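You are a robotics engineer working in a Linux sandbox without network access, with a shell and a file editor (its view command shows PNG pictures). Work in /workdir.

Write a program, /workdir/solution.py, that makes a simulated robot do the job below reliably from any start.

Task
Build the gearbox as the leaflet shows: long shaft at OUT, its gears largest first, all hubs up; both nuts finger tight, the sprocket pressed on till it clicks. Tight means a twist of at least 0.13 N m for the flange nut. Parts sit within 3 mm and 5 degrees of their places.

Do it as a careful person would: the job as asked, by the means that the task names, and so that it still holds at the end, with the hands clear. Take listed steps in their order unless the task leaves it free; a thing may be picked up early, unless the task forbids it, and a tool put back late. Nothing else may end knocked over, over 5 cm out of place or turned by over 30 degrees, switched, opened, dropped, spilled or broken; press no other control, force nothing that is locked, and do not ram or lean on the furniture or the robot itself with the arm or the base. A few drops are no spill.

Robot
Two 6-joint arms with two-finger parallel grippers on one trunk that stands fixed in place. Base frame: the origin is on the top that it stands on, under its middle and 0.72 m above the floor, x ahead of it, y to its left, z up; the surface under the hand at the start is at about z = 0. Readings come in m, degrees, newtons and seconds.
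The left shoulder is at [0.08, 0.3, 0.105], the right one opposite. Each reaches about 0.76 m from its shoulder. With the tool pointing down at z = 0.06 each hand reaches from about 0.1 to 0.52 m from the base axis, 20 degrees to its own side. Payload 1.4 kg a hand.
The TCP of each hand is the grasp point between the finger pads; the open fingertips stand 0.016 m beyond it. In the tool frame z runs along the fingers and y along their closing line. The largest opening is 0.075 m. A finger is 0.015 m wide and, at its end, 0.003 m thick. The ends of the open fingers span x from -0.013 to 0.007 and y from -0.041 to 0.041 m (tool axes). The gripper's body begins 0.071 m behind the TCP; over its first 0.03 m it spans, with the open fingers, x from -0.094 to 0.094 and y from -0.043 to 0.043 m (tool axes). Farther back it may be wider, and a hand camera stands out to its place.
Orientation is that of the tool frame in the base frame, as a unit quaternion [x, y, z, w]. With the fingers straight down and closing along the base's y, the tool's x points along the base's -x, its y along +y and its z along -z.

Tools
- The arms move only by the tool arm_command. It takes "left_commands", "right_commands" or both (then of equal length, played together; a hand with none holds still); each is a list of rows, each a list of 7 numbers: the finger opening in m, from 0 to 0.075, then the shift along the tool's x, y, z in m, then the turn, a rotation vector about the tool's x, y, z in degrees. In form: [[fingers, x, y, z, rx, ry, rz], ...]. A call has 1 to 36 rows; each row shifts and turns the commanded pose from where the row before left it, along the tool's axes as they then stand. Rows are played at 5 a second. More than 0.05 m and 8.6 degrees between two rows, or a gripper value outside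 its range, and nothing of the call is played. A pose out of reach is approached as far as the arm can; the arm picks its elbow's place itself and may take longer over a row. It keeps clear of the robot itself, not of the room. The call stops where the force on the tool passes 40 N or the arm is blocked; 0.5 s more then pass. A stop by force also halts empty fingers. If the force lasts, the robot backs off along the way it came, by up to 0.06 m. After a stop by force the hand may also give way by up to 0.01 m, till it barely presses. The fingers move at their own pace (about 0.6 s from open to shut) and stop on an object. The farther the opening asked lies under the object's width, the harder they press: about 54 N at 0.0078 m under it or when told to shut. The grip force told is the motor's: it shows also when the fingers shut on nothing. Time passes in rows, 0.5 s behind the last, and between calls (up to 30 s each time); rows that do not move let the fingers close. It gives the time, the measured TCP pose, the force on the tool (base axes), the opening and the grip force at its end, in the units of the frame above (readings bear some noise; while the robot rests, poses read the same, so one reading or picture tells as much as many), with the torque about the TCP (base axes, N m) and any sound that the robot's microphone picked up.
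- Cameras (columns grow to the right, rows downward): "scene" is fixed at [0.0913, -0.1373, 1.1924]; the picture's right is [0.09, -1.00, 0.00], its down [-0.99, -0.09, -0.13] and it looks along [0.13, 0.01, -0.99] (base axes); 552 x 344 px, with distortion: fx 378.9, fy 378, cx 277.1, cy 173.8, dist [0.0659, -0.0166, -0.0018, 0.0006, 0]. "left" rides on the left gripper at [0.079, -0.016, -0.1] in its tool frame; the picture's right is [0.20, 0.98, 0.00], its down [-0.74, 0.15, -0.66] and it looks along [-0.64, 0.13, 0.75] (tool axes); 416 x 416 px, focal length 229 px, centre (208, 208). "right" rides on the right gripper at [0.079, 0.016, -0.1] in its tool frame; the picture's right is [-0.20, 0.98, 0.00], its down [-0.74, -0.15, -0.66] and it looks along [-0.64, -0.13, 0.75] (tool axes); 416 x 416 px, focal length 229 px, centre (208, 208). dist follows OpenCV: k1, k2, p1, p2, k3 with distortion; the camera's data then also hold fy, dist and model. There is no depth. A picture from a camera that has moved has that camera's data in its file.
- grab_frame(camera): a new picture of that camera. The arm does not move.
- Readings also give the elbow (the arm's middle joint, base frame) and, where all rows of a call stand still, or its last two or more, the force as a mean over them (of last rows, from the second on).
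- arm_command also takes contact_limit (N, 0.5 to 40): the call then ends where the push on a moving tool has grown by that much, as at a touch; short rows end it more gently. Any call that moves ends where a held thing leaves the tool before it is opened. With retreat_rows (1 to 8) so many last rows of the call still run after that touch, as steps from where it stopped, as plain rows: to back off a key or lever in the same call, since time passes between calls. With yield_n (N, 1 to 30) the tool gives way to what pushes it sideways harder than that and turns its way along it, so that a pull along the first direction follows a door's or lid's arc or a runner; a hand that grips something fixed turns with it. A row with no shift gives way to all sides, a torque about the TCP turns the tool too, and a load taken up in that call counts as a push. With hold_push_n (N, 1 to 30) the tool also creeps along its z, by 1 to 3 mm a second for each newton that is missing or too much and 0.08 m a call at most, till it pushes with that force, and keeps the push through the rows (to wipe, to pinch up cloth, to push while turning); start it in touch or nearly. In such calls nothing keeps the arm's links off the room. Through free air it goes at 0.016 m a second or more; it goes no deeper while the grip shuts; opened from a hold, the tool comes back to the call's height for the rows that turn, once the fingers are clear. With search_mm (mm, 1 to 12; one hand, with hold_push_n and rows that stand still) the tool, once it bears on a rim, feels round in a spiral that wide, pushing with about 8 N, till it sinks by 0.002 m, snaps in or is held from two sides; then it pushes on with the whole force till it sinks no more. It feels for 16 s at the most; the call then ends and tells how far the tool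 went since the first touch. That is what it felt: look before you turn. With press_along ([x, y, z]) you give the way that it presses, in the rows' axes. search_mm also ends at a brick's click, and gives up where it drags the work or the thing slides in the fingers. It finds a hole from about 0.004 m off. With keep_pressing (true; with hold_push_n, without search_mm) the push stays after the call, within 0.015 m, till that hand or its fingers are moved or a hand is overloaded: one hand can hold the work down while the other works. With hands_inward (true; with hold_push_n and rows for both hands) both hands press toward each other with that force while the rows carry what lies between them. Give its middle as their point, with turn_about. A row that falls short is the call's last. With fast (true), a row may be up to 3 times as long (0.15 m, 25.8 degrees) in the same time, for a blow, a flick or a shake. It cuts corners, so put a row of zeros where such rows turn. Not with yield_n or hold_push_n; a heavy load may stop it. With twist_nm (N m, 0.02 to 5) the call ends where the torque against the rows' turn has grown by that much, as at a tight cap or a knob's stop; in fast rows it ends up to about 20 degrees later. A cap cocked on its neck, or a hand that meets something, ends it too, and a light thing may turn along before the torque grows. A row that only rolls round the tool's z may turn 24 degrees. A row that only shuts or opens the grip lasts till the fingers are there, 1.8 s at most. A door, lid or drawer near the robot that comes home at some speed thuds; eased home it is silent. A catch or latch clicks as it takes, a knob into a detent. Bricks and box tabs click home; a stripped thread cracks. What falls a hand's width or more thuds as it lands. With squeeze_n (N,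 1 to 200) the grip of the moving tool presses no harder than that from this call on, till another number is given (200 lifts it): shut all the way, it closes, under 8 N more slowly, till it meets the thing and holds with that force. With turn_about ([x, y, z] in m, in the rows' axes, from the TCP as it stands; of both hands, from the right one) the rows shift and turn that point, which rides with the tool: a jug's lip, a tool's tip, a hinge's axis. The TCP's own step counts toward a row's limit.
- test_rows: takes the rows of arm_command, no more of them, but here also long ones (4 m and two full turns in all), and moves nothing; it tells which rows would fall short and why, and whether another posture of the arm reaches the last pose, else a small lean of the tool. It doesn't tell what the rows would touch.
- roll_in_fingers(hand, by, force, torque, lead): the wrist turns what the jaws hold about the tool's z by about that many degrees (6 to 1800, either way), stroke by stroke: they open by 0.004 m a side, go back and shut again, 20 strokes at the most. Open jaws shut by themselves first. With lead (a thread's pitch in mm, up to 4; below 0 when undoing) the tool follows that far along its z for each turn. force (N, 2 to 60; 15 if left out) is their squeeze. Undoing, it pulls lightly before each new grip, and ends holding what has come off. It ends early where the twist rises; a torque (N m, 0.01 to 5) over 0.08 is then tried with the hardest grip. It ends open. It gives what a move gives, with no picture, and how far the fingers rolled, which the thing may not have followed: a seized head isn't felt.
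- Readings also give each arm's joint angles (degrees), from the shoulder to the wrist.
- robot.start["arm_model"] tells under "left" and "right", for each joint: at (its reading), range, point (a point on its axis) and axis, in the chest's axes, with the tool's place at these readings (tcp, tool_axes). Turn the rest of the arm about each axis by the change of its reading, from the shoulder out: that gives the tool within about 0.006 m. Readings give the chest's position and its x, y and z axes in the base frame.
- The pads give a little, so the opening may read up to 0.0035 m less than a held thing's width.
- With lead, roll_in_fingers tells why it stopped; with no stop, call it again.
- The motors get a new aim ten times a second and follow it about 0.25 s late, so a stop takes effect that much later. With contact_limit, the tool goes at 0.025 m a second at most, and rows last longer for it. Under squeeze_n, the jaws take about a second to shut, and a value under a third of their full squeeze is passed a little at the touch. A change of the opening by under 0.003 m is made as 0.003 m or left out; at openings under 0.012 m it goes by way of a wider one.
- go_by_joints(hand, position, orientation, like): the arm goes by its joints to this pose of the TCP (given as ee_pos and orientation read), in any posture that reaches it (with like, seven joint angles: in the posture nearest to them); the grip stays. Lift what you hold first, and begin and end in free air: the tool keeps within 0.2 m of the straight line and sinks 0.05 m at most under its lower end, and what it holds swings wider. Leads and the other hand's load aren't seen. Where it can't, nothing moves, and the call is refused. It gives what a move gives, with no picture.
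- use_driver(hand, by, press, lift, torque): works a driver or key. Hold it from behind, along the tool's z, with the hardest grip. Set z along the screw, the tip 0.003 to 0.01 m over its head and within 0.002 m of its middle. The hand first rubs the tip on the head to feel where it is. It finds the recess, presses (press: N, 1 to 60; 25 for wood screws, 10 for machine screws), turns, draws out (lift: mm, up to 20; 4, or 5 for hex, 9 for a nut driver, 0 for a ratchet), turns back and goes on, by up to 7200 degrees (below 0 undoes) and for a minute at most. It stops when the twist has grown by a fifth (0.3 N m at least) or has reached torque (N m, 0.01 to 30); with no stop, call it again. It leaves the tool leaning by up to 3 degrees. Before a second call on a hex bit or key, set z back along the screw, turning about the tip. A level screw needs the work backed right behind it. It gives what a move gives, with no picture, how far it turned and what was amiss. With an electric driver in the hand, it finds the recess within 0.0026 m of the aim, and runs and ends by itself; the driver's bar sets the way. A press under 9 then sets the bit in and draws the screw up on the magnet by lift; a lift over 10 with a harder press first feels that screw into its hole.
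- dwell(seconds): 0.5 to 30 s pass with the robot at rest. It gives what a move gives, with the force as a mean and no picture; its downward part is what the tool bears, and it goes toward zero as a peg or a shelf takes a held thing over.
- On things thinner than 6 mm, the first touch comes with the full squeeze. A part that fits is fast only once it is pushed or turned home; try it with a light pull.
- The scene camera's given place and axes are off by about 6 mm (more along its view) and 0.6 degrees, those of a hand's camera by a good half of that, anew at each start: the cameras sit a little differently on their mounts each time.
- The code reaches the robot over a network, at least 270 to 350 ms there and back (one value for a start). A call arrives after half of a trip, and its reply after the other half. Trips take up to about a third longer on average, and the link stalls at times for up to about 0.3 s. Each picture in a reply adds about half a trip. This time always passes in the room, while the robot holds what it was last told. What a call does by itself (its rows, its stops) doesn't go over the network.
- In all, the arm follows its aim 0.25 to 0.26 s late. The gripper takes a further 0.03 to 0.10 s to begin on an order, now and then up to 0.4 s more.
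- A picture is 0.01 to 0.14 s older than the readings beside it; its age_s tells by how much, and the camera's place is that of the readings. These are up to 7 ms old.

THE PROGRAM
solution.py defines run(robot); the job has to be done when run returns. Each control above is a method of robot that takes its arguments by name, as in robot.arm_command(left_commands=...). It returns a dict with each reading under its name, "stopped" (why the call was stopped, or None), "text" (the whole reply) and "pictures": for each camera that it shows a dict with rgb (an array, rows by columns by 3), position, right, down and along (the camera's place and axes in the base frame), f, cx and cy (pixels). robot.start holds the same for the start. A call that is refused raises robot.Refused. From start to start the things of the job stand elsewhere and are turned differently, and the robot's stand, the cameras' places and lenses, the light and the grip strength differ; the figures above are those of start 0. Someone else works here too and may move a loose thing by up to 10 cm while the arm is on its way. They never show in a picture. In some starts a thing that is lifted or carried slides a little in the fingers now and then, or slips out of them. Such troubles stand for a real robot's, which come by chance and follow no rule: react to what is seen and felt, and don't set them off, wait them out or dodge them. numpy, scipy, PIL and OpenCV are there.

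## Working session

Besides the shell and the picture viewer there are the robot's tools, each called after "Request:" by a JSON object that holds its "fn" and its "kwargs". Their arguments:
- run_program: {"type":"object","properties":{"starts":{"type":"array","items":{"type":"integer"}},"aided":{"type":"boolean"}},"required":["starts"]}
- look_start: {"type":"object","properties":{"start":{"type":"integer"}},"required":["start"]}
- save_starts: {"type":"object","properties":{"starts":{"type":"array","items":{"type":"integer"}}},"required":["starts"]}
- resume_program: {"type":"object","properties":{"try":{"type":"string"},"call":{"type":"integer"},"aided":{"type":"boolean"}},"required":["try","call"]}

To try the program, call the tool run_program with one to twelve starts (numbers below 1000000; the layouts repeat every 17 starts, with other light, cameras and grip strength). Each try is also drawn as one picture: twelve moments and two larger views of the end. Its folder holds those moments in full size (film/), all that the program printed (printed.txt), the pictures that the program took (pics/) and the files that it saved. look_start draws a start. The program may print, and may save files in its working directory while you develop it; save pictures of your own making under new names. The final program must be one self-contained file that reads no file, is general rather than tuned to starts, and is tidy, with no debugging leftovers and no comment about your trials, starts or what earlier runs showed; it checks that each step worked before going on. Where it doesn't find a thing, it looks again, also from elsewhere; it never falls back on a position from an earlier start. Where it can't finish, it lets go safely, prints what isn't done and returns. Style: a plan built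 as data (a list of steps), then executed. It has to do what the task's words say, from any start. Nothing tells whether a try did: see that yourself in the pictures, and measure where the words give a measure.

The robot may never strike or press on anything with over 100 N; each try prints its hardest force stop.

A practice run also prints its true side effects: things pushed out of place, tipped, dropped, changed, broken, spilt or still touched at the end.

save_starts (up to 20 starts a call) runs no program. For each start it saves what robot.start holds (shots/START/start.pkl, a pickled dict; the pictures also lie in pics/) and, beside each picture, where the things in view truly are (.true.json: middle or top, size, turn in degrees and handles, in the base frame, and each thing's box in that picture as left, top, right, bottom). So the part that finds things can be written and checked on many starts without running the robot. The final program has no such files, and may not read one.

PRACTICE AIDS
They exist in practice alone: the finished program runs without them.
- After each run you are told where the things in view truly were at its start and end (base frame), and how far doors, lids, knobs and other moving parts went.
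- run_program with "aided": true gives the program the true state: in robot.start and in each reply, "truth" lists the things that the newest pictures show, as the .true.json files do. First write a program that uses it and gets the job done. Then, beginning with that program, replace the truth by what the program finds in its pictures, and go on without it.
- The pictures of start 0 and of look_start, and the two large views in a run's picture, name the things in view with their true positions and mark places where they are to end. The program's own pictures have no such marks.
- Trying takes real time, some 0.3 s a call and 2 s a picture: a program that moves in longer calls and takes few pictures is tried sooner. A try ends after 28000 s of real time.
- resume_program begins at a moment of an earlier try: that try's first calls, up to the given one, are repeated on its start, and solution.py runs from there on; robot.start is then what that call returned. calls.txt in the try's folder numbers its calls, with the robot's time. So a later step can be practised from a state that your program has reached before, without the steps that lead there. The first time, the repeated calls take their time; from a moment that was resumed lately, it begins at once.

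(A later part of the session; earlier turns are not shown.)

```bash
cd /workdir; cat src/b_shapes.py
```

```text
# -------------------------------------------------------------------- shapes
# Shapes are given in mm, with the origin in the middle of the thing's foot. An edge
# point is a row: place, tangent, outward normal, and the contrast. That is inside minus
# outside in brightness, red over green and blue over yellow; then a bright line; then
# a step in brightness of either sign.

LIGHT, RED, BLUE, RIDGE, STEP = np.eye(5)
DARK, STEEL, BRASS, BRONZE = -LIGHT, 1.5 * BLUE, -0.7 * BLUE, 0.3 * RED - 0.5 * BLUE
METAL = STEEL + STEP / 2
TINTS = {"red": 0.6 * RED, "yellow": 0.2 * LIGHT - 0.5 * BLUE, "blue": 0.6 * BLUE - 0.2 * RED, "green": -0.7 * RED}
HUES = {"red": (0.96, -0.39), "yellow": (0.1, -1.05), "blue": (-0.46, 0.96), "green": (-0.7, 0.0),
        "steel": (-0.04, 0.16), "brass": (0.13, -0.6), "wood": (0.2, -0.25)}

SEAT_Y, SEAT_TOP, SEAT_FLOOR = 25, 24.8, 16.5
POST_Y, POST_TOP, STUD_TOP = 88, 110, 137.5
BEARING_TALL, GEAR_TALL, TEETH_TALL, HUB = 11, 19, 11, 13.1
SHAFT_PIN, COLLAR_TOP, SHAFT_RADIUS = 14, 16.5, 7.5
BRIDGE_TALL, NUT_TALL, FLANGE_TALL, NUT_FLAT = 12, 12, 2, 7.5
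SPROCKET_TALL, SPROCKET_DISC, SPROCKET_HUB, SPROCKET_TEETH = 15, 4.5, 13.4, 13
RACK_Y, RACK_FOOT, RACK_TOP, RACK_HALF = 28, 6, 19, (20, 50)
LEAFLET_HALF, LEAFLET_TALL, LEAFLET_LEAN = 210, 265, 27 * DEG
BENCH_FRONT, BENCH_BACK, BENCH_HALF = -450, 390, 630


def edge_rows(places, tangents, normals, contrast):
    places = np.asarray(places, float) * MM
    return np.hstack([np.broadcast_to(part, (len(places), np.shape(part)[-1]))
                      for part in (places, tangents, normals, contrast)])


def circle(middle, radius, contrast, eye=None, facing=(-1, 1)):
    """A level circle; with an eye, only the arc whose normal faces it within these cosines."""
    angles = np.linspace(0, 2 * np.pi, int(np.clip(2.6 * radius, 16, 48)), endpoint=False)
    normals = np.c_[np.cos(angles), np.sin(angles), 0 * angles]
    if eye is not None:
        sight = eye - middle - radius * normals
        cosine = (normals * sight).sum(1) / length(sight)
        normals = normals[(cosine >= facing[0]) & (cosine <= facing[1])]
    return edge_rows(middle + radius * normals, np.cross(Z, normals), normals, contrast)


def line(first, second, outward, contrast, spacing=3.0):
    span = np.subtract(second, first)
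    count = max(1, round(length(span) / spacing))
    return edge_rows(first + np.outer((np.arange(count) + 0.5) / count, span), span / length(span), outward, contrast)


def flanks(foot, top, radii, contrast, eye):
    """The two side lines of an upright cone."""
    sight = (eye - foot) * [1, 1, 0]
    radius = radii[0] + (radii[1] - radii[0]) * (eye[2] - foot[2]) / (top - foot[2])
    spread = np.arccos(np.clip(radius / length(sight), -1, 1))
    normals = [level(heading(sight) + sign * spread) for sign in (1, -1)]
    return np.vstack([line(foot + radii[0] * normal, foot + (top - foot[2]) * Z + radii[1] * normal, normal, contrast)
                      for normal in normals])


def drum(foot, top, radius, contrast, eye):
    """The outline of a cylinder about the z axis."""
    rows = [flanks(foot * Z, top, (radius, radius), contrast, eye)] * int(length(eye[:2]) > radius)
    for height, end in ((foot, -1), (top, 1)):
        rows.append(circle(height * Z, radius, contrast, eye, (-1, 0) if end * (eye[2] - height) > 0 else (0, 1)))
        rows[-1][:, 8] = end
    return np.vstack(rows)


def prism(corners, foot, top, contrast, eye, spacing=3.0):
    """The outline of an upright prism whose corners run anticlockwise."""
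    rows = []
    for first, second in zip(corners, np.roll(corners, -1, 0)):
        normal = np.cross(second - first, Z) / length(second - first)
        height = foot if normal @ (eye - first) > 0 else top
        if height is not None:
            rows.append(line(first + height * Z, second + height * Z, normal, contrast, spacing))
    return np.vstack(rows) if rows else np.zeros((0, 14))


RIM = [np.array([59, 0, 29.2])] + [59 * level(angle) + [0, 45, 29.2] for angle in np.linspace(0, np.pi / 2, 5)]


def housing_edges(eye):
    rows = []
    for sign in (1, -1):
        seat, post = sign * SEAT_Y * Y, sign * POST_Y * Y
        rows += [circle(seat + SEAT_TOP * Z, 23.3, LIGHT), circle(seat + SEAT_TOP * Z, 17.8, DARK, eye, (-1, 0.05)),
                 circle(seat + SEAT_FLOOR * Z, 11.7, DARK, eye, (-1, 0.2)),
                 flanks(post + 40 * Z, POST_TOP, (14.6, 11.8), DARK, eye),
                 circle(post + POST_TOP * Z, 11.8, STEEL, eye, (-1, 0)),
                 circle(post + STUD_TOP * Z, 4.2, STEEL, eye, (-1, 0.05))]
        for end in (1, -1):
            corners = [corner * [end, sign, 1] for corner in RIM]
            rows += [line(first, second, [end, sign, 0], RIDGE) for first, second in zip(corners, corners[1:])]
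            rows.append(line(seat + [28 * end, 0, 18], seat + [48 * end, 0, 18], Y, RIDGE))
            if end * eye[0] > 40:
                rows.append(circle(np.array([63.7 * end, 78.2 * sign, 16.2]), 5, DARK, eye, (-1, 0.05)))
    return np.vstack(rows)


def rack_edges(eye):
    corners = np.array([[1, -1, 0], [1, 1, 0], [-1, 1, 0], [-1, -1, 0]]) * [*RACK_HALF, 0]
    return prism(corners, 0, RACK_TOP, 2 * BRONZE, eye)


def bearing_edges(eye):
    top = BEARING_TALL * Z
    return np.vstack([circle(top, 14.45, DARK), circle(top, 11.05, LIGHT), circle(top, 17.2, STEEL, eye, (-1, 0))])


def shaft_edges(tall):
    def edges(eye):
        return np.vstack([circle(COLLAR_TOP * Z, 12.2, STEEL + LIGHT / 2), circle((tall - 1.5) * Z, 7.1, METAL)])
    return edges


def gear_edges(colour):
    def edges(eye):
        return np.vstack([drum(TEETH_TALL, GEAR_TALL, HUB, TINTS[colour], eye), circle(GEAR_TALL * Z, 8.85, -TINTS[colour])])
    return edges


def bridge_edges(eye):
    rows = []
    for sign in (1, -1):
        bush, hole = sign * SEAT_Y * Y + BRIDGE_TALL * Z, sign * POST_Y * Y + BRIDGE_TALL * Z
        rows += [circle(bush, 11.1, BRONZE), circle(hole, 5.3, DARK),
                 line([19 * sign, -80, BRIDGE_TALL], [19 * sign, 80, BRIDGE_TALL], sign * X, STEEL + 0.3 * LIGHT, 5)]
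    return np.vstack(rows)


def nut_edges(eye):
    top, normals = NUT_TALL * Z, np.array([level(angle) for angle in np.arange(6) * 60 * DEG])
    corners = (normals + np.roll(normals, 1, 0)) * NUT_FLAT / 1.49
    facing = normals @ eye > NUT_FLAT
    rows = [circle(0.5 * Z, 10.1, BRASS, eye, (0, 1)), circle(1.5 * Z, 10.2, BRASS, eye, (-0.3, 0)), circle(top, 4.8, STEP)]
    for side in range(6):
        rows.append(line(corners[side] + top, corners[side - 5] + top, normals[side], STEP if facing[side] else BRASS, 1.5))
        if facing[side] and facing[side - 1]:
            rows.append(line(corners[side] + 3 * Z, corners[side] + 0.95 * top, np.cross(Z, corners[side]), STEP, 1.5))
    return np.vstack(rows)


def sprocket_edges(eye):
    rows = [circle(SPROCKET_TALL * Z, 7.4, DARK), circle(SPROCKET_TALL * Z, SPROCKET_HUB, RIDGE, eye, (0.3, 1))]
    for notch in np.arange(SPROCKET_TEETH) * 2 * np.pi / SPROCKET_TEETH:
        tooth = notch + np.pi / SPROCKET_TEETH
        normals = np.array([level(angle) for angle in np.r_[tooth + np.array([-2.5, 2.5]) * DEG, notch + np.linspace(-60, 60, 5) * DEG]])
        places = np.vstack([27.3 * normals[:2], 26.1 * level(notch) - 3.8 * normals[2:]])
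        places[:, 2] = np.where(((eye - places) * normals).sum(1) > 0, 0.7, SPROCKET_DISC)
        rows.append(edge_rows(places, np.cross(Z, normals), normals, DARK))
    return np.vstack(rows)


def fallen_edges(drums, rings=()):
    """The edges of a round part from any side. Drums are (foot, top, radius, contrast); rings lie on
    an end face and are (height, the way it faces, radius, contrast)."""
    def edges(eye):
        return np.vstack([drum(*each, eye) for each in drums] + [circle(height * Z, radius, contrast) for height, end, radius, contrast in rings
                                                                 if end * (eye[2] - height) > 0.3 * length(eye)])
    return edges


FINGER_Z = np.array([13.6, 12, 4, -4, -12, -24, -36, -46, -71])
FINGER_INNER = np.array([-0.2, -0.1, 0.3, 0.7, 1.1, 1.7, 2.3, 2.8, 4.0])
FINGER_OUTER = np.array([2.6, 3.0, 4.4, 5.9, 7.1, 11.9, 16.9, 21.0, 30.0])
FINGER_BACK = np.array([5.0, -3.6, -12.9, -20.7, -27.5, -37.9, -48.2, -56.2, -90.0])
FINGER_FRONT = 7.0


def finger_lines(width, sign):
    """A finger's front outer, front inner and back inner edge in the tool's frame."""
    front, inner, outer = 0 * FINGER_Z + FINGER_FRONT, width / 2 + FINGER_INNER, width / 2 + FINGER_OUTER
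    return np.c_[front, sign * outer, FINGER_Z], np.c_[front, sign * inner, FINGER_Z], np.c_[FINGER_BACK, sign * inner, FINGER_Z]


def finger_edges(width):
    def edges(eye):
        rows = []
        for sign in (1, -1):
            outer, front, back = finger_lines(width, sign)
            rows.append(line(outer[0], front[0], X + Z, DARK, 1.0))
            for corners, normal in ((outer[:-1], sign * Y), (back[1:-2], -sign * Y)):
                rows += [line(first, second, normal, DARK) for first, second in zip(corners, corners[1:])]
        return np.vstack(rows)
    return edges


def ring(height, radius, contrast, gap, y=0.0):
    """Marks round a level circle. Marks are edge points whose normal is as long as the edge is blunt."""
    normals = np.array([level(angle) for angle in np.arange(16) * np.pi / 8])
    return edge_rows([0, y, height] + radius * normals, np.cross(Z, normals), normals * gap * MM, contrast)


def stripe(first, second, outward, contrast, gap, spacing):
    return line(np.array(first), np.array(second), np.array(outward) * gap * MM, contrast, spacing)


def housing_marks():
    rows = []
    for sign in (1, -1):
        rows += [ring(SEAT_TOP, 20.5, 2 * RIDGE, 7, sign * SEAT_Y)]
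        for end in (1, -1):
            corners = [corner * [end, sign, 1] for corner in RIM]
            for first, second in zip(corners, corners[1:]):
                outward = np.cross(second - first, Z) / length(second - first) * end * sign
                rows += [stripe(first, second, outward, RIDGE, 5, 15), stripe(first, second, outward, DARK, 14, 15)]
    return np.vstack(rows)


def leaflet_marks():
    foot, rise = LEAFLET_HALF * Y, LEAFLET_TALL * (Z + np.tan(LEAFLET_LEAN) * X)
    return np.vstack([stripe(first, second, outward, LIGHT + STEEL / 2, 5, spacing) for first, second, outward, spacing in
                      ((-foot, foot, -X, 15), (foot, foot + rise, Y, 25), (-foot, rise - foot, -Y, 25))])


def bridge_marks():
    rows = [ring(BRIDGE_TALL, 11.1, BRONZE, 2, sign * SEAT_Y) for sign in (1, -1)]
    return np.vstack(rows + [stripe([x, -85, BRIDGE_TALL], [x, 85, BRIDGE_TALL], np.sign(x) * X, STEEL, 3, 9) for x in (19, -19)])


@dataclass(frozen=True)
class Shape:
    """How a kind of thing looks and what room it takes.

    solids are upright cylinders (x, y, radius, foot, top); period is the turn that leaves it the same;
    paint is a circle (height, radius) and the hue there, against that of the bench; fallen gives its edges when it is not upright.
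    """
    edges: Callable
    solids: tuple = ()
    period: float = 0.0
    marks: np.ndarray = None
    paint: tuple = ()
    teeth: int = 0
    fallen: Callable = None

    @property
    def rims(self):
        """Points on its surface."""
        return MM * np.array([[x + radius * np.cos(angle), y + radius * np.sin(angle), z] for x, y, radius, foot, top in self.solids
                              for z in np.linspace(foot, top, 2 + int((top - foot) / 15))
                              for angle in np.linspace(0, 2 * np.pi, int(4 + radius / 1.5), endpoint=False)])

    @property
    def lying(self):
        return replace(self, edges=self.fallen or self.edges)

    def rows(self, eye):
        """The edge points that show from an eye in its own frame."""
        rows = self.edges(eye / MM)
        return rows[~hidden_by(rows[:, :3], eye, np.reshape(self.solids, (-1, 5)) * MM)]

    def middle(self, pose):
        return carry(pose, self.tall / 2 * Z)

    @property
    def tall(self):
        return max(solid[4] for solid in self.solids) * MM

    @property
    def centre(self):
        """The height of its centre of gravity."""
        _, _, radii, feet, tops = np.transpose(self.solids) * MM
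        return np.average((feet + tops) / 2, weights=radii ** 2 * (tops - feet))

    @property
    def rests(self):
        """The leans at which a round part lies still on level ground."""
        _, _, radii, feet, tops = np.transpose(self.solids) * MM
        leans = np.arange(-1, 182) * DEG
        heights = (np.outer(abs(np.sin(leans)), np.tile(radii, 2)) + np.outer(np.cos(leans), self.centre - np.r_[feet, tops])).max(1)
        return leans[1:-1][(heights[1:-1] < heights[:-2]) & (heights[1:-1] <= heights[2:])]

    @property
    def slender(self):
        return self.tall > 0.05


def shaft_shape(tall):
    """Its marks and paint are those of a shaft that stands in the rack."""
    return Shape(shaft_edges(tall), ((0, 0, SHAFT_RADIUS, 0, tall - 1.5), (0, 0, 12, SHAFT_PIN, COLLAR_TOP)), 0.0,
                 ring(RACK_FOOT + COLLAR_TOP, 12, STEEL - RED, 2.5), (RACK_TOP, 17, HUES["wood"]),
                 fallen=fallen_edges([(0, tall, SHAFT_RADIUS, METAL), (SHAFT_PIN, COLLAR_TOP, 12.2, METAL)]))


def gear_shape(colour, teeth):
    marks = [ring(GEAR_TALL, HUB, TINTS[colour], 2), ring(GEAR_TALL, 8.85, -TINTS[colour], 2), ring(8, 1.25 * teeth + 1, STEEL + DARK / 2, 4)]
    return Shape(gear_edges(colour), ((0, 0, 1.25 * (teeth + 2), 0, TEETH_TALL), (0, 0, HUB, TEETH_TALL, GEAR_TALL)), 0.0,
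                 np.vstack(marks), (GEAR_TALL - 1.5, 11, HUES[colour]), teeth,
                 fallen_edges([(0, TEETH_TALL, 1.25 * teeth + 1, METAL + DARK / 2), (TEETH_TALL, GEAR_TALL, HUB, TINTS[colour])],
                              [(GEAR_TALL, 1, 8.85, -TINTS[colour]), (0, -1, 7.7, STEP)]))


TEETH = {"small red gear": 14, "large red gear": 26, "small yellow gear": 16, "large yellow gear": 24,
         "small blue gear": 17, "large blue gear": 23, "small green gear": 15, "large green gear": 25}
POSTS = tuple(solid for y in (POST_Y, -POST_Y)
              for solid in ((0, y, 14.5, 0, 60), (0, y, 12.5, 60, POST_TOP), (0, y, 5, POST_TOP, STUD_TOP)))
WALL, FINE_WALL = (tuple((x * end, y * sign, 4, 0, 28.5) for first, second in zip(RIM, RIM[1:]) for end in (1, -1) for sign in (1, -1)
                         for x, y in line(first, second, X, RIDGE, spacing)[:, :2] / MM) for spacing in (8, 3))
FLOOR = tuple((0, y, 56, 0, 11.5) for y in (-45, 0, 45)) + tuple((x, y, 11, 0, 14) for x in (-64, 64) for y in (-78, 78))
SEATS_AND_RIBS = tuple((x, y, *((23, 0, SEAT_TOP) if x == 0 else (2.5, 0, 18))) for y in (SEAT_Y, -SEAT_Y)
                       for x in (0, *range(27, 55, 3), *range(-27, -55, -3)))
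FINE_SOLIDS = np.array(FINE_WALL + SEATS_AND_RIBS) * MM
BEARING_MARKS = np.vstack([ring(BEARING_TALL, 12.75, -RIDGE, 3), ring(8, 18, STEEL, 3)])
NUT_MARKS = np.vstack([ring(5, 9.5, 0.7 * BRASS, 3), ring(NUT_TALL, 5, DARK, 2)])
SPROCKET_MARKS = np.vstack([ring(3, 25, DARK / 2, 4), ring(3, 25, STEEL, 4), ring(SPROCKET_TALL, 7.4, DARK, 2)])
FALLEN_BEARING = fallen_edges([(0, BEARING_TALL, 17.3, METAL)], [(height, end, radius, contrast) for height, end in ((0, -1), (BEARING_TALL, 1))
                                                                 for radius, contrast in ((14.45, DARK), (11.05, LIGHT))])
FALLEN_NUT = fallen_edges([(0, FLANGE_TALL, 10.5, BRASS), (FLANGE_TALL, NUT_TALL, 8.1, BRASS)], [(0, -1, 5, STEP), (NUT_TALL, 1, 5, STEP)])
FALLEN_SPROCKET = fallen_edges([(0.5, SPROCKET_DISC, 25.5, METAL + DARK / 2), (SPROCKET_DISC, SPROCKET_TALL, SPROCKET_HUB, METAL)],
                               [(0, -1, 7.4, STEP), (SPROCKET_TALL, 1, 7.4, DARK)])
SHAPES = {
    "housing": Shape(housing_edges, POSTS + WALL + FLOOR, np.pi, housing_marks()),
    "leaflet": Shape(None, (), 2 * np.pi, leaflet_marks()),
    "rack": Shape(rack_edges, tuple((0, y, 20, 0, RACK_TOP) for y in range(-36, 37, 18)), np.pi),
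    "bearing": Shape(bearing_edges, ((0, 0, 17.5, 0, BEARING_TALL),), 0.0, BEARING_MARKS, (BEARING_TALL, 9.3, HUES["steel"]), fallen=FALLEN_BEARING),
    "long shaft": shaft_shape(128),
    "short shaft": shaft_shape(106),
    "bridge": Shape(bridge_edges, tuple((0, y, 19, 0, BRIDGE_TALL) for y in range(-85, 86, 17)), np.pi,
                    bridge_marks(), (BRIDGE_TALL, 8, HUES["steel"])),
    "nut": Shape(nut_edges, ((0, 0, 10.5, 0, FLANGE_TALL), (0, 0, NUT_FLAT, FLANGE_TALL, NUT_TALL)), 60 * DEG,
                 NUT_MARKS, (6, 7, HUES["brass"]), fallen=FALLEN_NUT),
    "sprocket": Shape(sprocket_edges, ((0, 0, 27, 0.5, SPROCKET_DISC), (0, 0, SPROCKET_HUB, SPROCKET_DISC, SPROCKET_TALL)),
                      2 * np.pi / SPROCKET_TEETH, SPROCKET_MARKS, (SPROCKET_TALL, 11, HUES["steel"]), fallen=FALLEN_SPROCKET),
    **{name: gear_shape(name.split()[1], teeth) for name, teeth in TEETH.items()},
}
```

```bash
cd /workdir; grep -nE "DROP|inspect|pick_fallen|put_down|PRINT|~~|CRASH|^==|RESULT" runs/040_start33/log.txt | sed -n 10,40p | cut -c1-260; grep -n "def bedded" -A18 src/*.py; cat dev/t52.py
```

```text
85:RESULT nut True calls 55 [ 176.7 -442.2   -0.1] true [ 172. -443.] z[ 0. 12.] tilt 0 yaw 150.0
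87:  142 put_down [ 200. -500.    0.] yaw -60 pitch 0 tilt 0
88:== nut 433.4 call 143
93:  160 put_down [ 380.  -500.    33.4] yaw -150 pitch 104 tilt 62
94:DROP nut
102:  172 inspect nut at [ 380.  -499.7    0. ] -> False fallen False lean 124 score 0.22 [ 386.2 -462.     9.5] true [ 381. -457.] z[-5. 24.] tilt 97 yaw 145.0
104:   !! 174 pick_fallen the nut is not where it was
105:PRINT the nut is not where it was
113:  186 inspect nut at [ 384.9 -456.4   10.7] -> False fallen True lean 26 score 0.15 [ 386.9 -459.3   10. ] true [ 381. -457.] z[-5. 24.] tilt 97 yaw 145.0
121:PRINT the nut is not where it was
127:  205 inspect nut at [ 387.5 -460.4   -0. ] -> False fallen False lean 71 score 0.15 [ 384.2 -460.7   11.7] true [ 381. -457.] z[-5. 24.] tilt 97 yaw 145.0
155:  237 inspect nut at [ 206.8 -489.5    8.1] -> False fallen False lean 5 score 0.14 [ 197.7 -496.5   14.8] true [ 381. -457.] z[-5. 24.] tilt 97 yaw 145.0
178:  269 inspect nut at [ 403.  -243.8   -0.7] -> False fallen False lean 29 score 0.02 [ 402.3 -220.1   19.7] true [ 381. -457.] z[-5. 24.] tilt 97 yaw 145.0
188:  275 inspect nut at [ 484.5 -175.5   -0.6] -> False fallen False lean 161 score 0.08 [509.2 -87.4   8.1] true [ 381. -457.] z[-5. 24.] tilt 97 yaw 145.0
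194:  283 inspect nut at [ 481.5 -315.4   -0.7] -> False fallen False lean 0 score 0.00 [0. 0. 6.] true [ 381. -457.] z[-5. 24.] tilt 97 yaw 145.0
200:  289 inspect nut at [ 387.  -460.3   -0. ] -> False fallen False lean 66 score 0.16 [ 384.1 -460.8   12. ] true [ 381. -457.] z[-5. 24.] tilt 97 yaw 145.0
245:  346 inspect nut at [ 403.4 -244.    -1. ] -> False fallen False lean 150 score 0.02 [ 403.2 -220.    18.9] true [ 381. -457.] z[-5. 24.] tilt 97 yaw 145.0
252:  352 inspect nut at [ 484.9 -175.8   -1. ] -> False fallen False lean 116 score 0.08 [509.6 -85.8   9.5] true [ 381. -457.] z[-5. 24.] tilt 97 yaw 145.0
257:  358 inspect nut at [ 481.9 -315.8   -1. ] -> False fallen False lean 0 score 0.00 [0. 0. 6.] true [ 381. -457.] z[-5. 24.] tilt 97 yaw 145.0
262:  364 inspect nut at [ 387.4 -460.2   -0. ] -> False fallen False lean 17 score 0.16 [ 385.9 -461.4    8.9] true [ 381. -457.] z[-5. 24.] tilt 97 yaw 145.0
307:  422 inspect nut at [ 209.  -487.1   12.1] -> False fallen False lean 158 score 0.12 [ 259.8 -418.4   15.3] true [ 381. -457.] z[-5. 24.] tilt 97 yaw 145.0
317:  428 inspect nut at [ 403.5 -243.4   -1.2] -> False fallen False lean 14 score 0.03 [ 402.3 -219.5   20.1] true [ 381. -457.] z[-5. 24.] tilt 97 yaw 145.0
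326:  434 inspect nut at [ 484.9 -175.1   -1.1] -> False fallen False lean 158 score 0.09 [510.5 -86.8   8.3] true [ 381. -457.] z[-5. 24.] tilt 97 yaw 145.0
332:  440 inspect nut at [ 482.  -315.1   -1.2] -> False fallen False lean 0 score 0.00 [0. 0. 6.] true [ 381. -457.] z[-5. 24.] tilt 97 yaw 145.0
333:PRINT found no nut
334:RESULT nut False calls 279 [ 387.5 -459.9   -0. ] true [ 381. -457.] z[-5. 24.] tilt 97 yaw 145.0
335:== sprocket 1762.6 call 444
340:  461 put_down [140.  20.   0.] yaw -45 pitch 92 tilt 48
341:DROP sprocket
348:  473 inspect sprocket at [139.6  21.4   0. ] -> False fallen False lean 169 score 0.45 [156.8  -5.3   9.8] true [144.  -6.] z[ 0. 15.] tilt 180 yaw 1.0
351:  486 pick_fallen right sprocket w 50.8 lean 179 alpha -136 at [156.9  -4.5  40.4] true [143.  -8.] z[30. 46.] tilt 179 yaw 1.0
src/c_vision.py:368:def bedded(shape, pose, ground):
src/c_vision.py-369-    """The pose in which a round part rests on level ground at that height, if this one is near to it; else None."""
src/c_vision.py-370-    lean = min(shape.rests, key=lambda lean: abs(lean - lean_of(pose)))
src/c_vision.py-371-    rest = frame(turn(heading(pose[:3, 2]) * Z) @ turn(lean * Y))
src/c_vision.py-372-    rest = shifted(rest, (shape.middle(pose) - shape.middle(rest)) * [1, 1, 0] + (ground - carry(rest, shape.rims)[:, 2].min()) * Z)
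src/c_vision.py-373-    near = abs(lean - lean_of(pose)) < (7 if shape.slender else 19) * DEG and length(shape.middle(rest) - shape.middle(pose)) < 6.5 * MM
src/c_vision.py-374-    return rest if near else None
src/c_vision.py-375-
src/c_vision.py-376-
src/c_vision.py-377-def grounded(shape, pose):
src/c_vision.py-378-    """The pose, raised if the thing would lie under the bench's top."""
src/c_vision.py-379-    return shifted(pose, max(-carry(pose, shape.rims)[:, 2].min(), 0) * Z)
from t47 import *
for k,s in SHAPES.items():
    if s.fallen: print(k,(s.rests/DEG).round(),round(np.arctan2(s.solids[0][2]*MM,s.centre)/DEG-5))
O=[o for i in (0,1) for o in pickle.load(open('/tmp/t50_%d.pkl'%i,'rb'))]
O.sort(key=lambda o:(o['run'],o['n'])); R=[]
for o in O:
    job=state(o['run'],o['idx'][-1]+1); part=job.things[o['k']]; shape=part.shape; t=o['truth']
    def right(c): return t is not None and length(shape.middle(c[2])-t[0])<.016 and abs(lean_of(c[2])/DEG-t[1])<30
    C=[(c[0]*c[1]*job.plausibility(part,c[2]),c[0]*c[1],c[2],i) for i,c in enumerate(o['C'])]
    best=max(C,key=lambda c:c[0]); g=[c for c in C if right(c)]; g=max(g,key=lambda c:c[1]) if g else None
    if best[0]>.2 and right(best): R.append(best[3])
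    elif best[0]>.2 or g: print(o['run'],o['n'],'WRONG' if best[0]>.2 else 'missed','%.2f L%.0f'%(best[0],lean_of(best[2])/DEG),mm(shape.middle(best[2])),g and '%.2f->%.2f'%(g[1],g[0]))
print(len(O),'right',len(R),R)
```

```bash
cd /workdir; cat src/c_vision.py
```

```text
# -------------------------------------------------------------------- vision

LAYER = 6 * MM
STRONG = 0.12
GLINT_TRUST = 0.03  # a bright line on a rounded edge wanders with the light


def sample(image, pixels):
    """Bilinear values of an image at an array of pixels with two leading axes."""
    return cv2.remap(image, (pixels - 0.5).astype(np.float32), None, cv2.INTER_LINEAR, borderMode=cv2.BORDER_REPLICATE)


def response(step, ridge, contrasts):
    """How well steps and ridges across edges answer the contrasts expected there."""
    return (step * contrasts[..., :3]).sum(-1) + ridge[..., 0] * contrasts[..., 3] + abs(step[..., 0]) * contrasts[..., 4]


def peaks_of(scores, apart, count):
    """The indices of the highest local maxima."""
    scores = np.float32(scores)
    peaks = np.argwhere((scores >= cv2.dilate(scores, np.ones((apart, apart), np.uint8))) & (scores != 0))
    return [tuple(peak) for peak in peaks[np.argsort(-scores[tuple(peaks.T)])[:count]]]


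def hidden_by(points, eye, solids, shrink=0.8 * MM):
    """Which points lie behind one of the upright cylinders, seen from the eye."""
    if not len(solids):
        return np.zeros(len(points), bool)
    sight = (eye - points)[:, None]
    rise = np.where(abs(sight[..., 2]) < 1e-6, 1e-6, sight[..., 2])
    ends = np.sort([(solids[:, 3] + shrink - points[:, 2:]) / rise, (solids[:, 4] - shrink - points[:, 2:]) / rise], axis=0)
    first, last = np.maximum(ends[0], 0), np.minimum(ends[1], 1)
    offset = solids[None, :, :2] - points[:, None, :2]
    nearest = np.clip((offset * sight[..., :2]).sum(-1) / ((sight[..., :2] ** 2).sum(-1) + 1e-12), first, np.maximum(first, last))
    return ((last > first) & (length(nearest[..., None] * sight[..., :2] - offset) < solids[:, 2] - shrink)).any(1)


class View:
    """A picture in logarithmic brightness and opponent colours, with the camera's pose."""

    def __init__(self, picture):
        axes = np.array([picture["right"], picture["down"], picture["along"]]).T
        self.told = frame(Rotation.from_matrix(axes).as_matrix(), picture["position"])
        self.pose = self.told
        self.focal, self.centre = picture["f"], np.array([picture["cx"], picture["cy"]])
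        red, green, blue = cv2.split(np.log(cv2.GaussianBlur(np.float32(picture["rgb"]), (0, 0), 0.7) + 12))
        self.image = cv2.merge([(red + green + blue) / 3, red - green, blue - (red + green) / 2])
        self.free = np.ones(red.shape, np.float32)

    @property
    def eye(self):
        return self.pose[:3, 3]

    @property
    def aim(self):
        """About the middle of the bench that a hand's camera shows."""
        return self.eye + self.pose[:3, 2] * 0.6 * self.eye[2]

    def project(self, points):
        local = (points - self.eye) @ self.pose[:3, :3]
        flat = np.where(local[..., 2:] > 0.01, local[..., :2] / np.maximum(local[..., 2:], 0.01), 9.0)
        return flat * self.focal + self.centre

    def inside(self, pixels, border=3):
        return ((pixels > border) & (pixels < np.array(self.free.shape[::-1]) - border)).all(-1)

    def shows(self, pixels):
        columns, rows = np.moveaxis(np.clip(pixels, 0, np.array(self.free.shape[::-1]) - 1).astype(int), -1, 0)
        return self.inside(pixels) & (self.free[rows, columns] > 0.5)

    def colours(self, points):
        """The picture at those of the points that it shows."""
        pixels = self.project(points)
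        return sample(self.image, pixels[None])[0][self.shows(pixels)]

    def paint_match(self, shape, pose):
        """From 0 to 1, how well a thing of that shape there would have the right hue."""
        height, radius, hue = shape.paint
        painted = circle(height * Z, radius, LIGHT)[:, :3]
        if shape.teeth:
            painted = painted[~hidden_by(painted, carry(inverse(pose), self.eye), np.array(shape.solids[:1]) * MM, -MM)]
        if len(painted) < 6:
            return 0.0
        own, bench = self.colours(carry(pose, painted)), self.colours(pose[:3, 3] * [1, 1, 0] + circle(0 * Z, 50, LIGHT)[:, :3])
        if len(own) < 6 or len(bench) < 10:
            return 0.0
        miss = np.median(own, 0)[1:] - np.median(bench, 0)[1:] - hue
        return np.exp(-(length(miss) / (0.2 + 0.35 * length(hue))) ** 4)

    def teeth_match(self, shape, pose):
        """From 0 to 1, how clearly the picture shows a gear's number of teeth on its pitch circle."""
        angles = np.arange(4 * shape.teeth) * np.pi / 2 / shape.teeth
        height = TEETH_TALL - 1.5 if carry(inverse(pose), self.eye)[2] > 0 else 1.5
        circuit = np.c_[np.cos(angles), np.sin(angles), 0 * angles] * (1.25 * shape.teeth + 0.5) + height * Z
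        pixels = self.project(carry(pose, circuit * MM))
        beats = sample(self.image, pixels[None])[0, :, 0].reshape(-1, 4) @ [1, 1j, -1, -1j] * self.shows(pixels).reshape(-1, 4).all(1)
        return np.clip(abs(sum(np.roll(beats, step) for step in range(4))).mean() / 0.4 - 0.4, 0, 1)

    def collar_match(self, pose):
        """From 0 to 1, how clearly the picture shows a shaft's collar standing out on both sides."""
        aside = np.cross(pose[:3, 2], self.eye - pose[:3, 3])
        spine = carry(pose, np.outer((SHAFT_PIN + COLLAR_TOP) / 2 + np.arange(-9, 10), MM * Z))
        pixels = self.project(spine + np.outer([-10.2 * MM, 10.2 * MM], aside / length(aside))[:, None])
        strips = sample(self.image, pixels) * [1, 2, 2]
        before, here, after = strips[:, :-10], strips[:, 5:-5], strips[:, 10:]
        bumps = (length(here - (before + after) / 2) - length(before - after) / 2) * self.shows(pixels).all(1)[:, None]
        return np.clip(bumps / 0.3, 0, 1).mean(0).max()

    def posed(self, pose):
        view = copy.copy(self)
        view.pose = pose
        return view

    def coarser(self, shape, pose):
        """The view with pixels no finer than suits the rough outline of a fallen thing."""
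        pixel = min(np.ptp(shape.rims, axis=0).max() / 28, 1.3 * MM)
        scale, view = min(length(shape.middle(pose) - self.eye) / self.focal / pixel, 1), copy.copy(self)
        view.image, view.free = (cv2.resize(image, None, fx=scale, fy=scale, interpolation=cv2.INTER_AREA) for image in (self.image, self.free))
        view.focal, view.centre = self.focal * scale, self.centre * scale
        return view

    def hide_gripper(self, tool, width):
        """Blanks out the fingers and the gripper's body."""
        covered = np.zeros(self.free.shape, np.uint8)
        body = np.array(list(itertools.product((16, -60), (-70, 70), (-69, -80))))
        pieces = [body]
        for sign in (1, -1):
            corners = np.array(finger_lines(width / MM, sign))
            pieces += [corners[:, step:step + 2].reshape(-1, 3) for step in range(len(FINGER_Z) - 1)]
        for piece in pieces:
            cv2.fillConvexPoly(covered, cv2.convexHull(np.int32(self.project(carry(tool, piece * MM)))), 1)
        self.free = np.float32(cv2.dilate(np.maximum.accumulate(covered * (np.arange(len(covered)) > 340)[:, None], 0).astype(np.uint8)
                                          | covered, np.ones((5, 5), np.uint8)) == 0)


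@dataclass
class Match:
    """An outline laid on a picture: the twist that fits, its information, and how much of it was found."""
    twist: np.ndarray
    information: np.ndarray
    target: np.ndarray
    share: float
    count: int
    score: float


class Outline:
    """The edge points of a thing that a view should show, and the search for them."""

    def __init__(self, view, shape, pose, solids, masked=True):
        self.view, self.shape, self.pose, self.solids, self.masked = view, shape, pose, solids, masked

    def lay(self, twist):
        """Pixels, normals in the picture, their derivative by the twist, and contrasts."""
        view, pose = self.view, twisted(self.pose, twist)
        rows = self.shape.rows(carry(inverse(pose), view.eye))
        points = carry(pose, rows[:, :3])
        pixels = view.project(points)
        seen = (view.shows(pixels) if self.masked else view.inside(pixels)) & ~hidden_by(points, view.eye, self.solids, -0.7 * MM)
        rows, points, pixels = rows[seen], points[seen], pixels[seen]
        by_shift = np.stack([view.project(points + 1e-5 * axis) - pixels for axis in (X, Y, Z)], -1) / 1e-5
        along, outward = (np.einsum("nij,nj->ni", by_shift, rows[:, part] @ pose[:3, :3].T) for part in (slice(3, 6), slice(6, 9)))
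        normals = along[:, ::-1] * [1, -1] / (length(along)[:, None] + 1e-9)
        normals *= np.sign((normals * outward).sum(1))[:, None]
        derivative = np.concatenate([np.cross((points - pose[:3, 3])[:, None], by_shift), by_shift], -1)
        return pixels, normals, derivative, rows[:, 9:]

    def leeway(self, derivative, spread):
        """The covariance of the outline's slide in the picture, and the likeliest twist for a slide."""
        mean = derivative.sum(0) / max(len(derivative), 1)
        scatter = mean @ spread @ mean.T
        return scatter + np.eye(2), spread @ mean.T @ np.linalg.inv(scatter + 0.01 * np.eye(2))

    def coarse(self, twist, spread, tries):
        """The best few twists from sliding the outline over the picture."""
        pixels, normals, derivative, contrasts = self.lay(twist)
        if len(pixels) < 8:
            return []
        scatter, gain = self.leeway(derivative, spread)
        if np.trace(scatter) < 4.5:
            return [twist]
        reach = np.minimum(3.5 * np.sqrt(np.diag(scatter)), 60)
        slides = np.stack(np.meshgrid(*(np.arange(-half, half + 1, 1.5) for half in reach)), -1)
        pick = slice(None, None, 1 + len(pixels) // 160)
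        spots, normals, contrasts = slides.reshape(-1, 1, 2) + pixels[pick], normals[pick], contrasts[pick]
        inner, middle, outer = (sample(self.view.image, spots + step * normals) for step in (-2, 0, 2))
        answer = response(inner - outer, middle - (inner + outer) / 2, contrasts)
        found = (np.tanh(answer / (2 * STRONG)) * self.view.inside(spots)).mean(1).reshape(slides.shape[:2])
        found = found - 0.01 * np.einsum("abi,ij,abj->ab", slides, np.linalg.inv(scatter), slides)
        return [twist + gain @ slides[peak] for peak in peaks_of(found, 5, tries)]

    def measure(self, pixels, normals, contrasts, reach):
        """How far along its normal each point's edge lies, and how clear that edge is."""
        steps = np.arange(-reach - 2, reach + 2.1, 0.5)
        spots = pixels[:, None] + steps[:, None] * normals[:, None]
        tangents = normals[:, None, ::-1] * [1, -1]
        profile = sum(sample(self.view.image, spots + step * tangents) for step in (-0.8, 0, 0.8)) / 3
        answer = response(profile[:, 3:-5] - profile[:, 5:-3], profile[:, 4:-4] - (profile[:, :-8] + profile[:, 8:]) / 2, contrasts[:, None])
        steps = steps[4:-4]
        before, here, after = answer[:, :-2], answer[:, 1:-1], answer[:, 2:]
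        merit = np.where((here >= before) & (here >= after), here, 0) * np.exp(-0.5 * (steps[1:-1] / reach) ** 2)
        best = (np.arange(len(pixels)), merit.argmax(1))
        offsets = steps[1:-1][best[1]] + 0.25 * (before - after)[best] / np.minimum((before - 2 * here + after)[best], -1e-6)
        clear = np.where(merit[best] > 0.2 * STRONG, np.minimum(here[best] / STRONG, 1), 0)
        return np.where(clear > 0, offsets, 0), clear

    def refine(self, twist, spread, reaches):
        for reach in reaches:
            pixels, normals, derivative, contrasts = self.lay(twist)
            if len(pixels) < 8:
                return None
            offsets, clear = self.measure(pixels, normals, contrasts, reach)
            slope = np.einsum("ni,nij->nj", normals, derivative)
            wanted, misses, glint = offsets + slope @ twist, offsets, contrasts[:, 3] > 0
            trust = np.where(glint & (reach < 3), GLINT_TRUST, 1)
            for scale in (reach, reach / 2, reach / 4):
                weights = trust * clear / (1 + (misses / scale) ** 2) / 0.6 ** 2
                information, target = slope.T @ (weights[:, None] * slope), slope.T @ (weights * wanted)
                pull = np.linalg.solve(np.eye(6) + information @ spread, target)
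                twist = spread @ pull
                misses = wanted - slope @ twist
        found = (np.minimum(2 * clear, 1) * np.exp(-0.5 * (misses / np.where(glint, 1.2, 0.7)) ** 2)).sum()
        return Match(twist, information, target, found / len(pixels), len(pixels), found / (len(pixels) + 10) - 0.004 * pull @ twist)

    def match(self, spread, tries=3):
        """The best fit, given the covariance of the thing's twist against the camera."""
        axis, period = self.pose[:3, 2], self.shape.period
        doubt = np.sqrt(max(axis @ spread[:3, :3] @ axis, 0))
        step = 4 * DEG if period >= np.pi else period / 5
        yaws = np.arange(-2, 3) * step if period and doubt > 0.6 * step else [0.0]
        starts = [twist for yaw in yaws for twist in self.coarse(np.r_[yaw * axis, 0, 0, 0], spread, tries if len(yaws) == 1 else 1)]
        best = self.best_of(starts, spread, (4, 3, 2.5, 2, 1.5, 1.5))
        if best and 14 <= best.count < 120 and best.share < 0.85:
            scatter, gain = self.leeway(self.lay(best.twist)[2], spread)
            nudges = [2.5 * level(angle)[:2] for angle in np.arange(6) * 60 * DEG]
            starts = [best.twist + gain @ nudge for nudge in nudges if nudge @ np.linalg.solve(scatter - 0.99 * np.eye(2), nudge) < 16]
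            best = self.best_of(starts, spread, (2, 1.5, 1.5, 1.5), best)
        return best

    def best_of(self, starts, spread, reaches, *known):
        matches = [*known, *(self.refine(twist, spread, reaches) for twist in starts)]
        return max((match for match in matches if match), key=lambda match: match.score, default=None)


class Overhead:
    """A view laid out on level planes, on which the marks of a shape vote for its place."""

    def __init__(self, view, middle, half, cell):
        self.view, self.cell, self.planes, self.answers = view, cell, {}, {}
        steps = np.arange(-half, half, cell)
        self.grid = np.stack(np.meshgrid(middle[0] + steps, middle[1] + steps, [0.0]), -1)[:, :, 0]

    def slid(self, plane, shift):
        """At each cell, the plane's value that far from it."""
        matrix = np.c_[np.eye(2), -shift[:2] / self.cell]
        return cv2.warpAffine(plane, matrix, plane.shape[1::-1], borderMode=cv2.BORDER_REPLICATE)

    def answer(self, height, step, gap, *contrast):
        """How well each cell answers one kind of mark; step is its direction in sixteenths of a turn."""
        if height not in self.planes:
            pixels = self.view.project(self.grid + height * Z)
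            self.planes[height] = sample(self.view.image, pixels), np.float32(self.view.shows(pixels))
        plane, shown = self.planes[height]
        inner, outer = (self.slid(plane, sign * gap * level(step * np.pi / 8)) for sign in (-1, 1))
        return shown * np.tanh(response(inner - outer, plane - (inner + outer) / 2, np.float32(contrast)) / (2 * STRONG))

    def overlap(self, place):
        """The cells that lie that far from others, and those others."""
        size, steps = len(self.grid), (round(place[1] / self.cell), round(place[0] / self.cell))
        return (tuple(slice(max(sign * step, 0), max(size + min(sign * step, 0), 0)) for step in steps) for sign in (1, -1))

    def votes(self, marks, pose):
        places, normals = carry(pose, marks[:, :3]), marks[:, 6:9] @ pose[:3, :3].T
        kinds = np.c_[places[:, 2].round(3), np.round(heading(normals.T) / (np.pi / 8)) % 16, length(normals).round(4), marks[:, 9:]]
        total = np.zeros(self.grid.shape[:2], np.float32)
        for place, kind in zip(places.tolist(), map(tuple, kinds.tolist())):
            if kind not in self.answers:
                self.answers[kind] = self.answer(*kind)
            source, sink = self.overlap(place)
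            total[sink] += self.answers[kind][source]
        return total / len(marks)

    def marks_of(self, shape, pose):
        """Marks on level planes for what this view would show of a fallen shape in the grid's middle."""
        sight = self.view.eye - self.grid.mean((0, 1))
        rows = shape.rows(carry(inverse(pose), sight))
        rows = rows[np.linspace(0, len(rows) - 1, min(len(rows), 50)).astype(int)]
        places, tangents, outward = carry(pose, rows[:, :3]), rows[:, 3:6] @ pose[:3, :3].T, rows[:, 6:9] @ pose[:3, :3].T
        normals = np.cross(tangents, sight)
        normals *= np.sign((normals * outward).sum(1))[:, None] * [1, 1, 0]
        places += np.outer(np.round(places[:, 2] / LAYER) * LAYER - places[:, 2], sight / sight[2])
        return np.c_[places, tangents, 2.5 * MM * normals / (length(normals)[:, None] + 1e-9), rows[:, 9:]]

    def resting(self, tops, points):
        """How high a thing with these points must be lifted over each cell to clear the tops."""
        lift = np.full(tops.shape, -points[:, 2].min(), np.float32)
        for point in points.tolist():
            source, sink = self.overlap(point)
            lift[sink] = np.maximum(lift[sink], tops[source] - point[2])
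        return lift


def candidates(overheads, shape, count, yaws=None):
    """The best places for an upright shape on overheads that share a grid, as scores with poses."""
    grid = overheads[0].grid
    if yaws is None:
        yaws = np.arange(0, shape.period, 3 * DEG) if shape.period >= np.pi else [0.0]
    best, turned = np.zeros((2, len(grid), len(grid)), np.float32)
    for yaw in yaws:
        votes = np.mean([overhead.votes(shape.marks, upright(0, yaw)) for overhead in overheads], 0)
        best, turned = np.maximum(votes, best), np.where(votes > best, yaw, turned)
    return [(float(best[peak]), upright(grid[peak], turned[peak])) for peak in peaks_of(best, 9, count)]


def attitudes(shape):
    """Poses of a round part about its middle, with its axis in all directions that it could fall into."""
    pitches, step = (np.r_[0, 12:133:10], 4) if shape.slender else (np.arange(0, 181, 15), 15)
    for pitch in pitches * DEG:
        for yaw in np.linspace(0, 2 * np.pi, int(360 / step * np.sin(pitch)) + 1, endpoint=False):
            axes = turn(yaw * Z) @ turn(pitch * Y)
            yield frame(axes, -axes[:, 2] * shape.tall / 2)


def fallen_candidates(overheads, shape, tops, supports, count):
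    """The best poses for a part that lies any way up, given for each cell the least and the most height under it."""
    first, rims, found, chosen = overheads[0], shape.rims[::2], [], []
    for attitude in attitudes(shape):
        points = carry(attitude, rims)
        lowest = -points[:, 2].min()
        low, high = (first.resting(heights, points) - lowest for heights in (tops, supports))
        marks = [overhead.marks_of(shape, shifted(attitude, lowest * Z)) for overhead in overheads]
        for rise in np.arange(0, high.max() + LAYER / 2, LAYER):
            votes = sum(overhead.votes(own, upright(rise * Z)) for overhead, own in zip(overheads, marks)) / len(overheads)
            votes *= (rise > low - 4 * MM) & (rise < high + 4 * MM)
            found += [(votes[peak], shifted(attitude, first.grid[peak] + (lowest + rise) * Z)) for peak in peaks_of(votes * (votes > 0.3), 15, 3)]
    for vote, pose in sorted(found, key=lambda entry: -entry[0])[:3000]:
        alike = [other for _, other in chosen if length(shape.middle(other) - shape.middle(pose)) < 0.02]
        if len(chosen) < count and len(alike) < 4 and all(other[:3, 2] @ pose[:3, 2] < 0.9 for other in alike):
            chosen.append((vote, pose))
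    return chosen


def fit_fallen(views, shape, pose, solids):
    """Refines a fallen part's pose on several views; gives how much they look like it, and the pose."""
    lean = 3 if shape.slender else 8
    spread, noise = np.diag(sigmas_of(lean, lean, 2.5, 2) ** 2), np.diag(sigmas_of(0.5, 0.5, 1.5, 1.5) ** 2)
    for narrowing in (1, 4):
        matches = [Outline(view, shape, pose, solids).match(spread / narrowing + noise, 1) for view in views]
        information, target = np.linalg.inv(spread / narrowing), np.zeros(6)
        for match in filter(None, matches):
            damping = np.linalg.inv(np.eye(6) + match.information @ noise)
            information, target = information + damping @ match.information, target + damping @ match.target
        pose = grounded(shape, twisted(pose, np.linalg.solve(information, target)))
    return sum(match.score for match in filter(None, matches)) / len(views) * fallen_paint(views, shape, pose), pose


def fallen_paint(views, shape, pose):
    """From 0 to 1, how clearly the views show a gear's hub or teeth, a nut's brass, or a lying shaft's collar."""
    if shape.teeth:
        return max(max(view.paint_match(shape, pose), view.teeth_match(shape, pose)) for view in views)
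    if shape.slender and lean_of(pose) > 30 * DEG:
        return min(0.45 + 1.5 * np.mean([view.collar_match(pose) for view in views]), 1)
    return max(view.paint_match(shape, pose) for view in views) if shape.fallen is FALLEN_NUT else 1.0


def bedded(shape, pose, ground):
    """The pose in which a round part rests on level ground at that height, if this one is near to it; else None."""
    lean = min(shape.rests, key=lambda lean: abs(lean - lean_of(pose)))
    rest = frame(turn(heading(pose[:3, 2]) * Z) @ turn(lean * Y))
    rest = shifted(rest, (shape.middle(pose) - shape.middle(rest)) * [1, 1, 0] + (ground - carry(rest, shape.rims)[:, 2].min()) * Z)
    near = abs(lean - lean_of(pose)) < (7 if shape.slender else 19) * DEG and length(shape.middle(rest) - shape.middle(pose)) < 6.5 * MM
    return rest if near else None


def grounded(shape, pose):
    """The pose, raised if the thing would lie under the bench's top."""
    return shifted(pose, max(-carry(pose, shape.rims)[:, 2].min(), 0) * Z)
```

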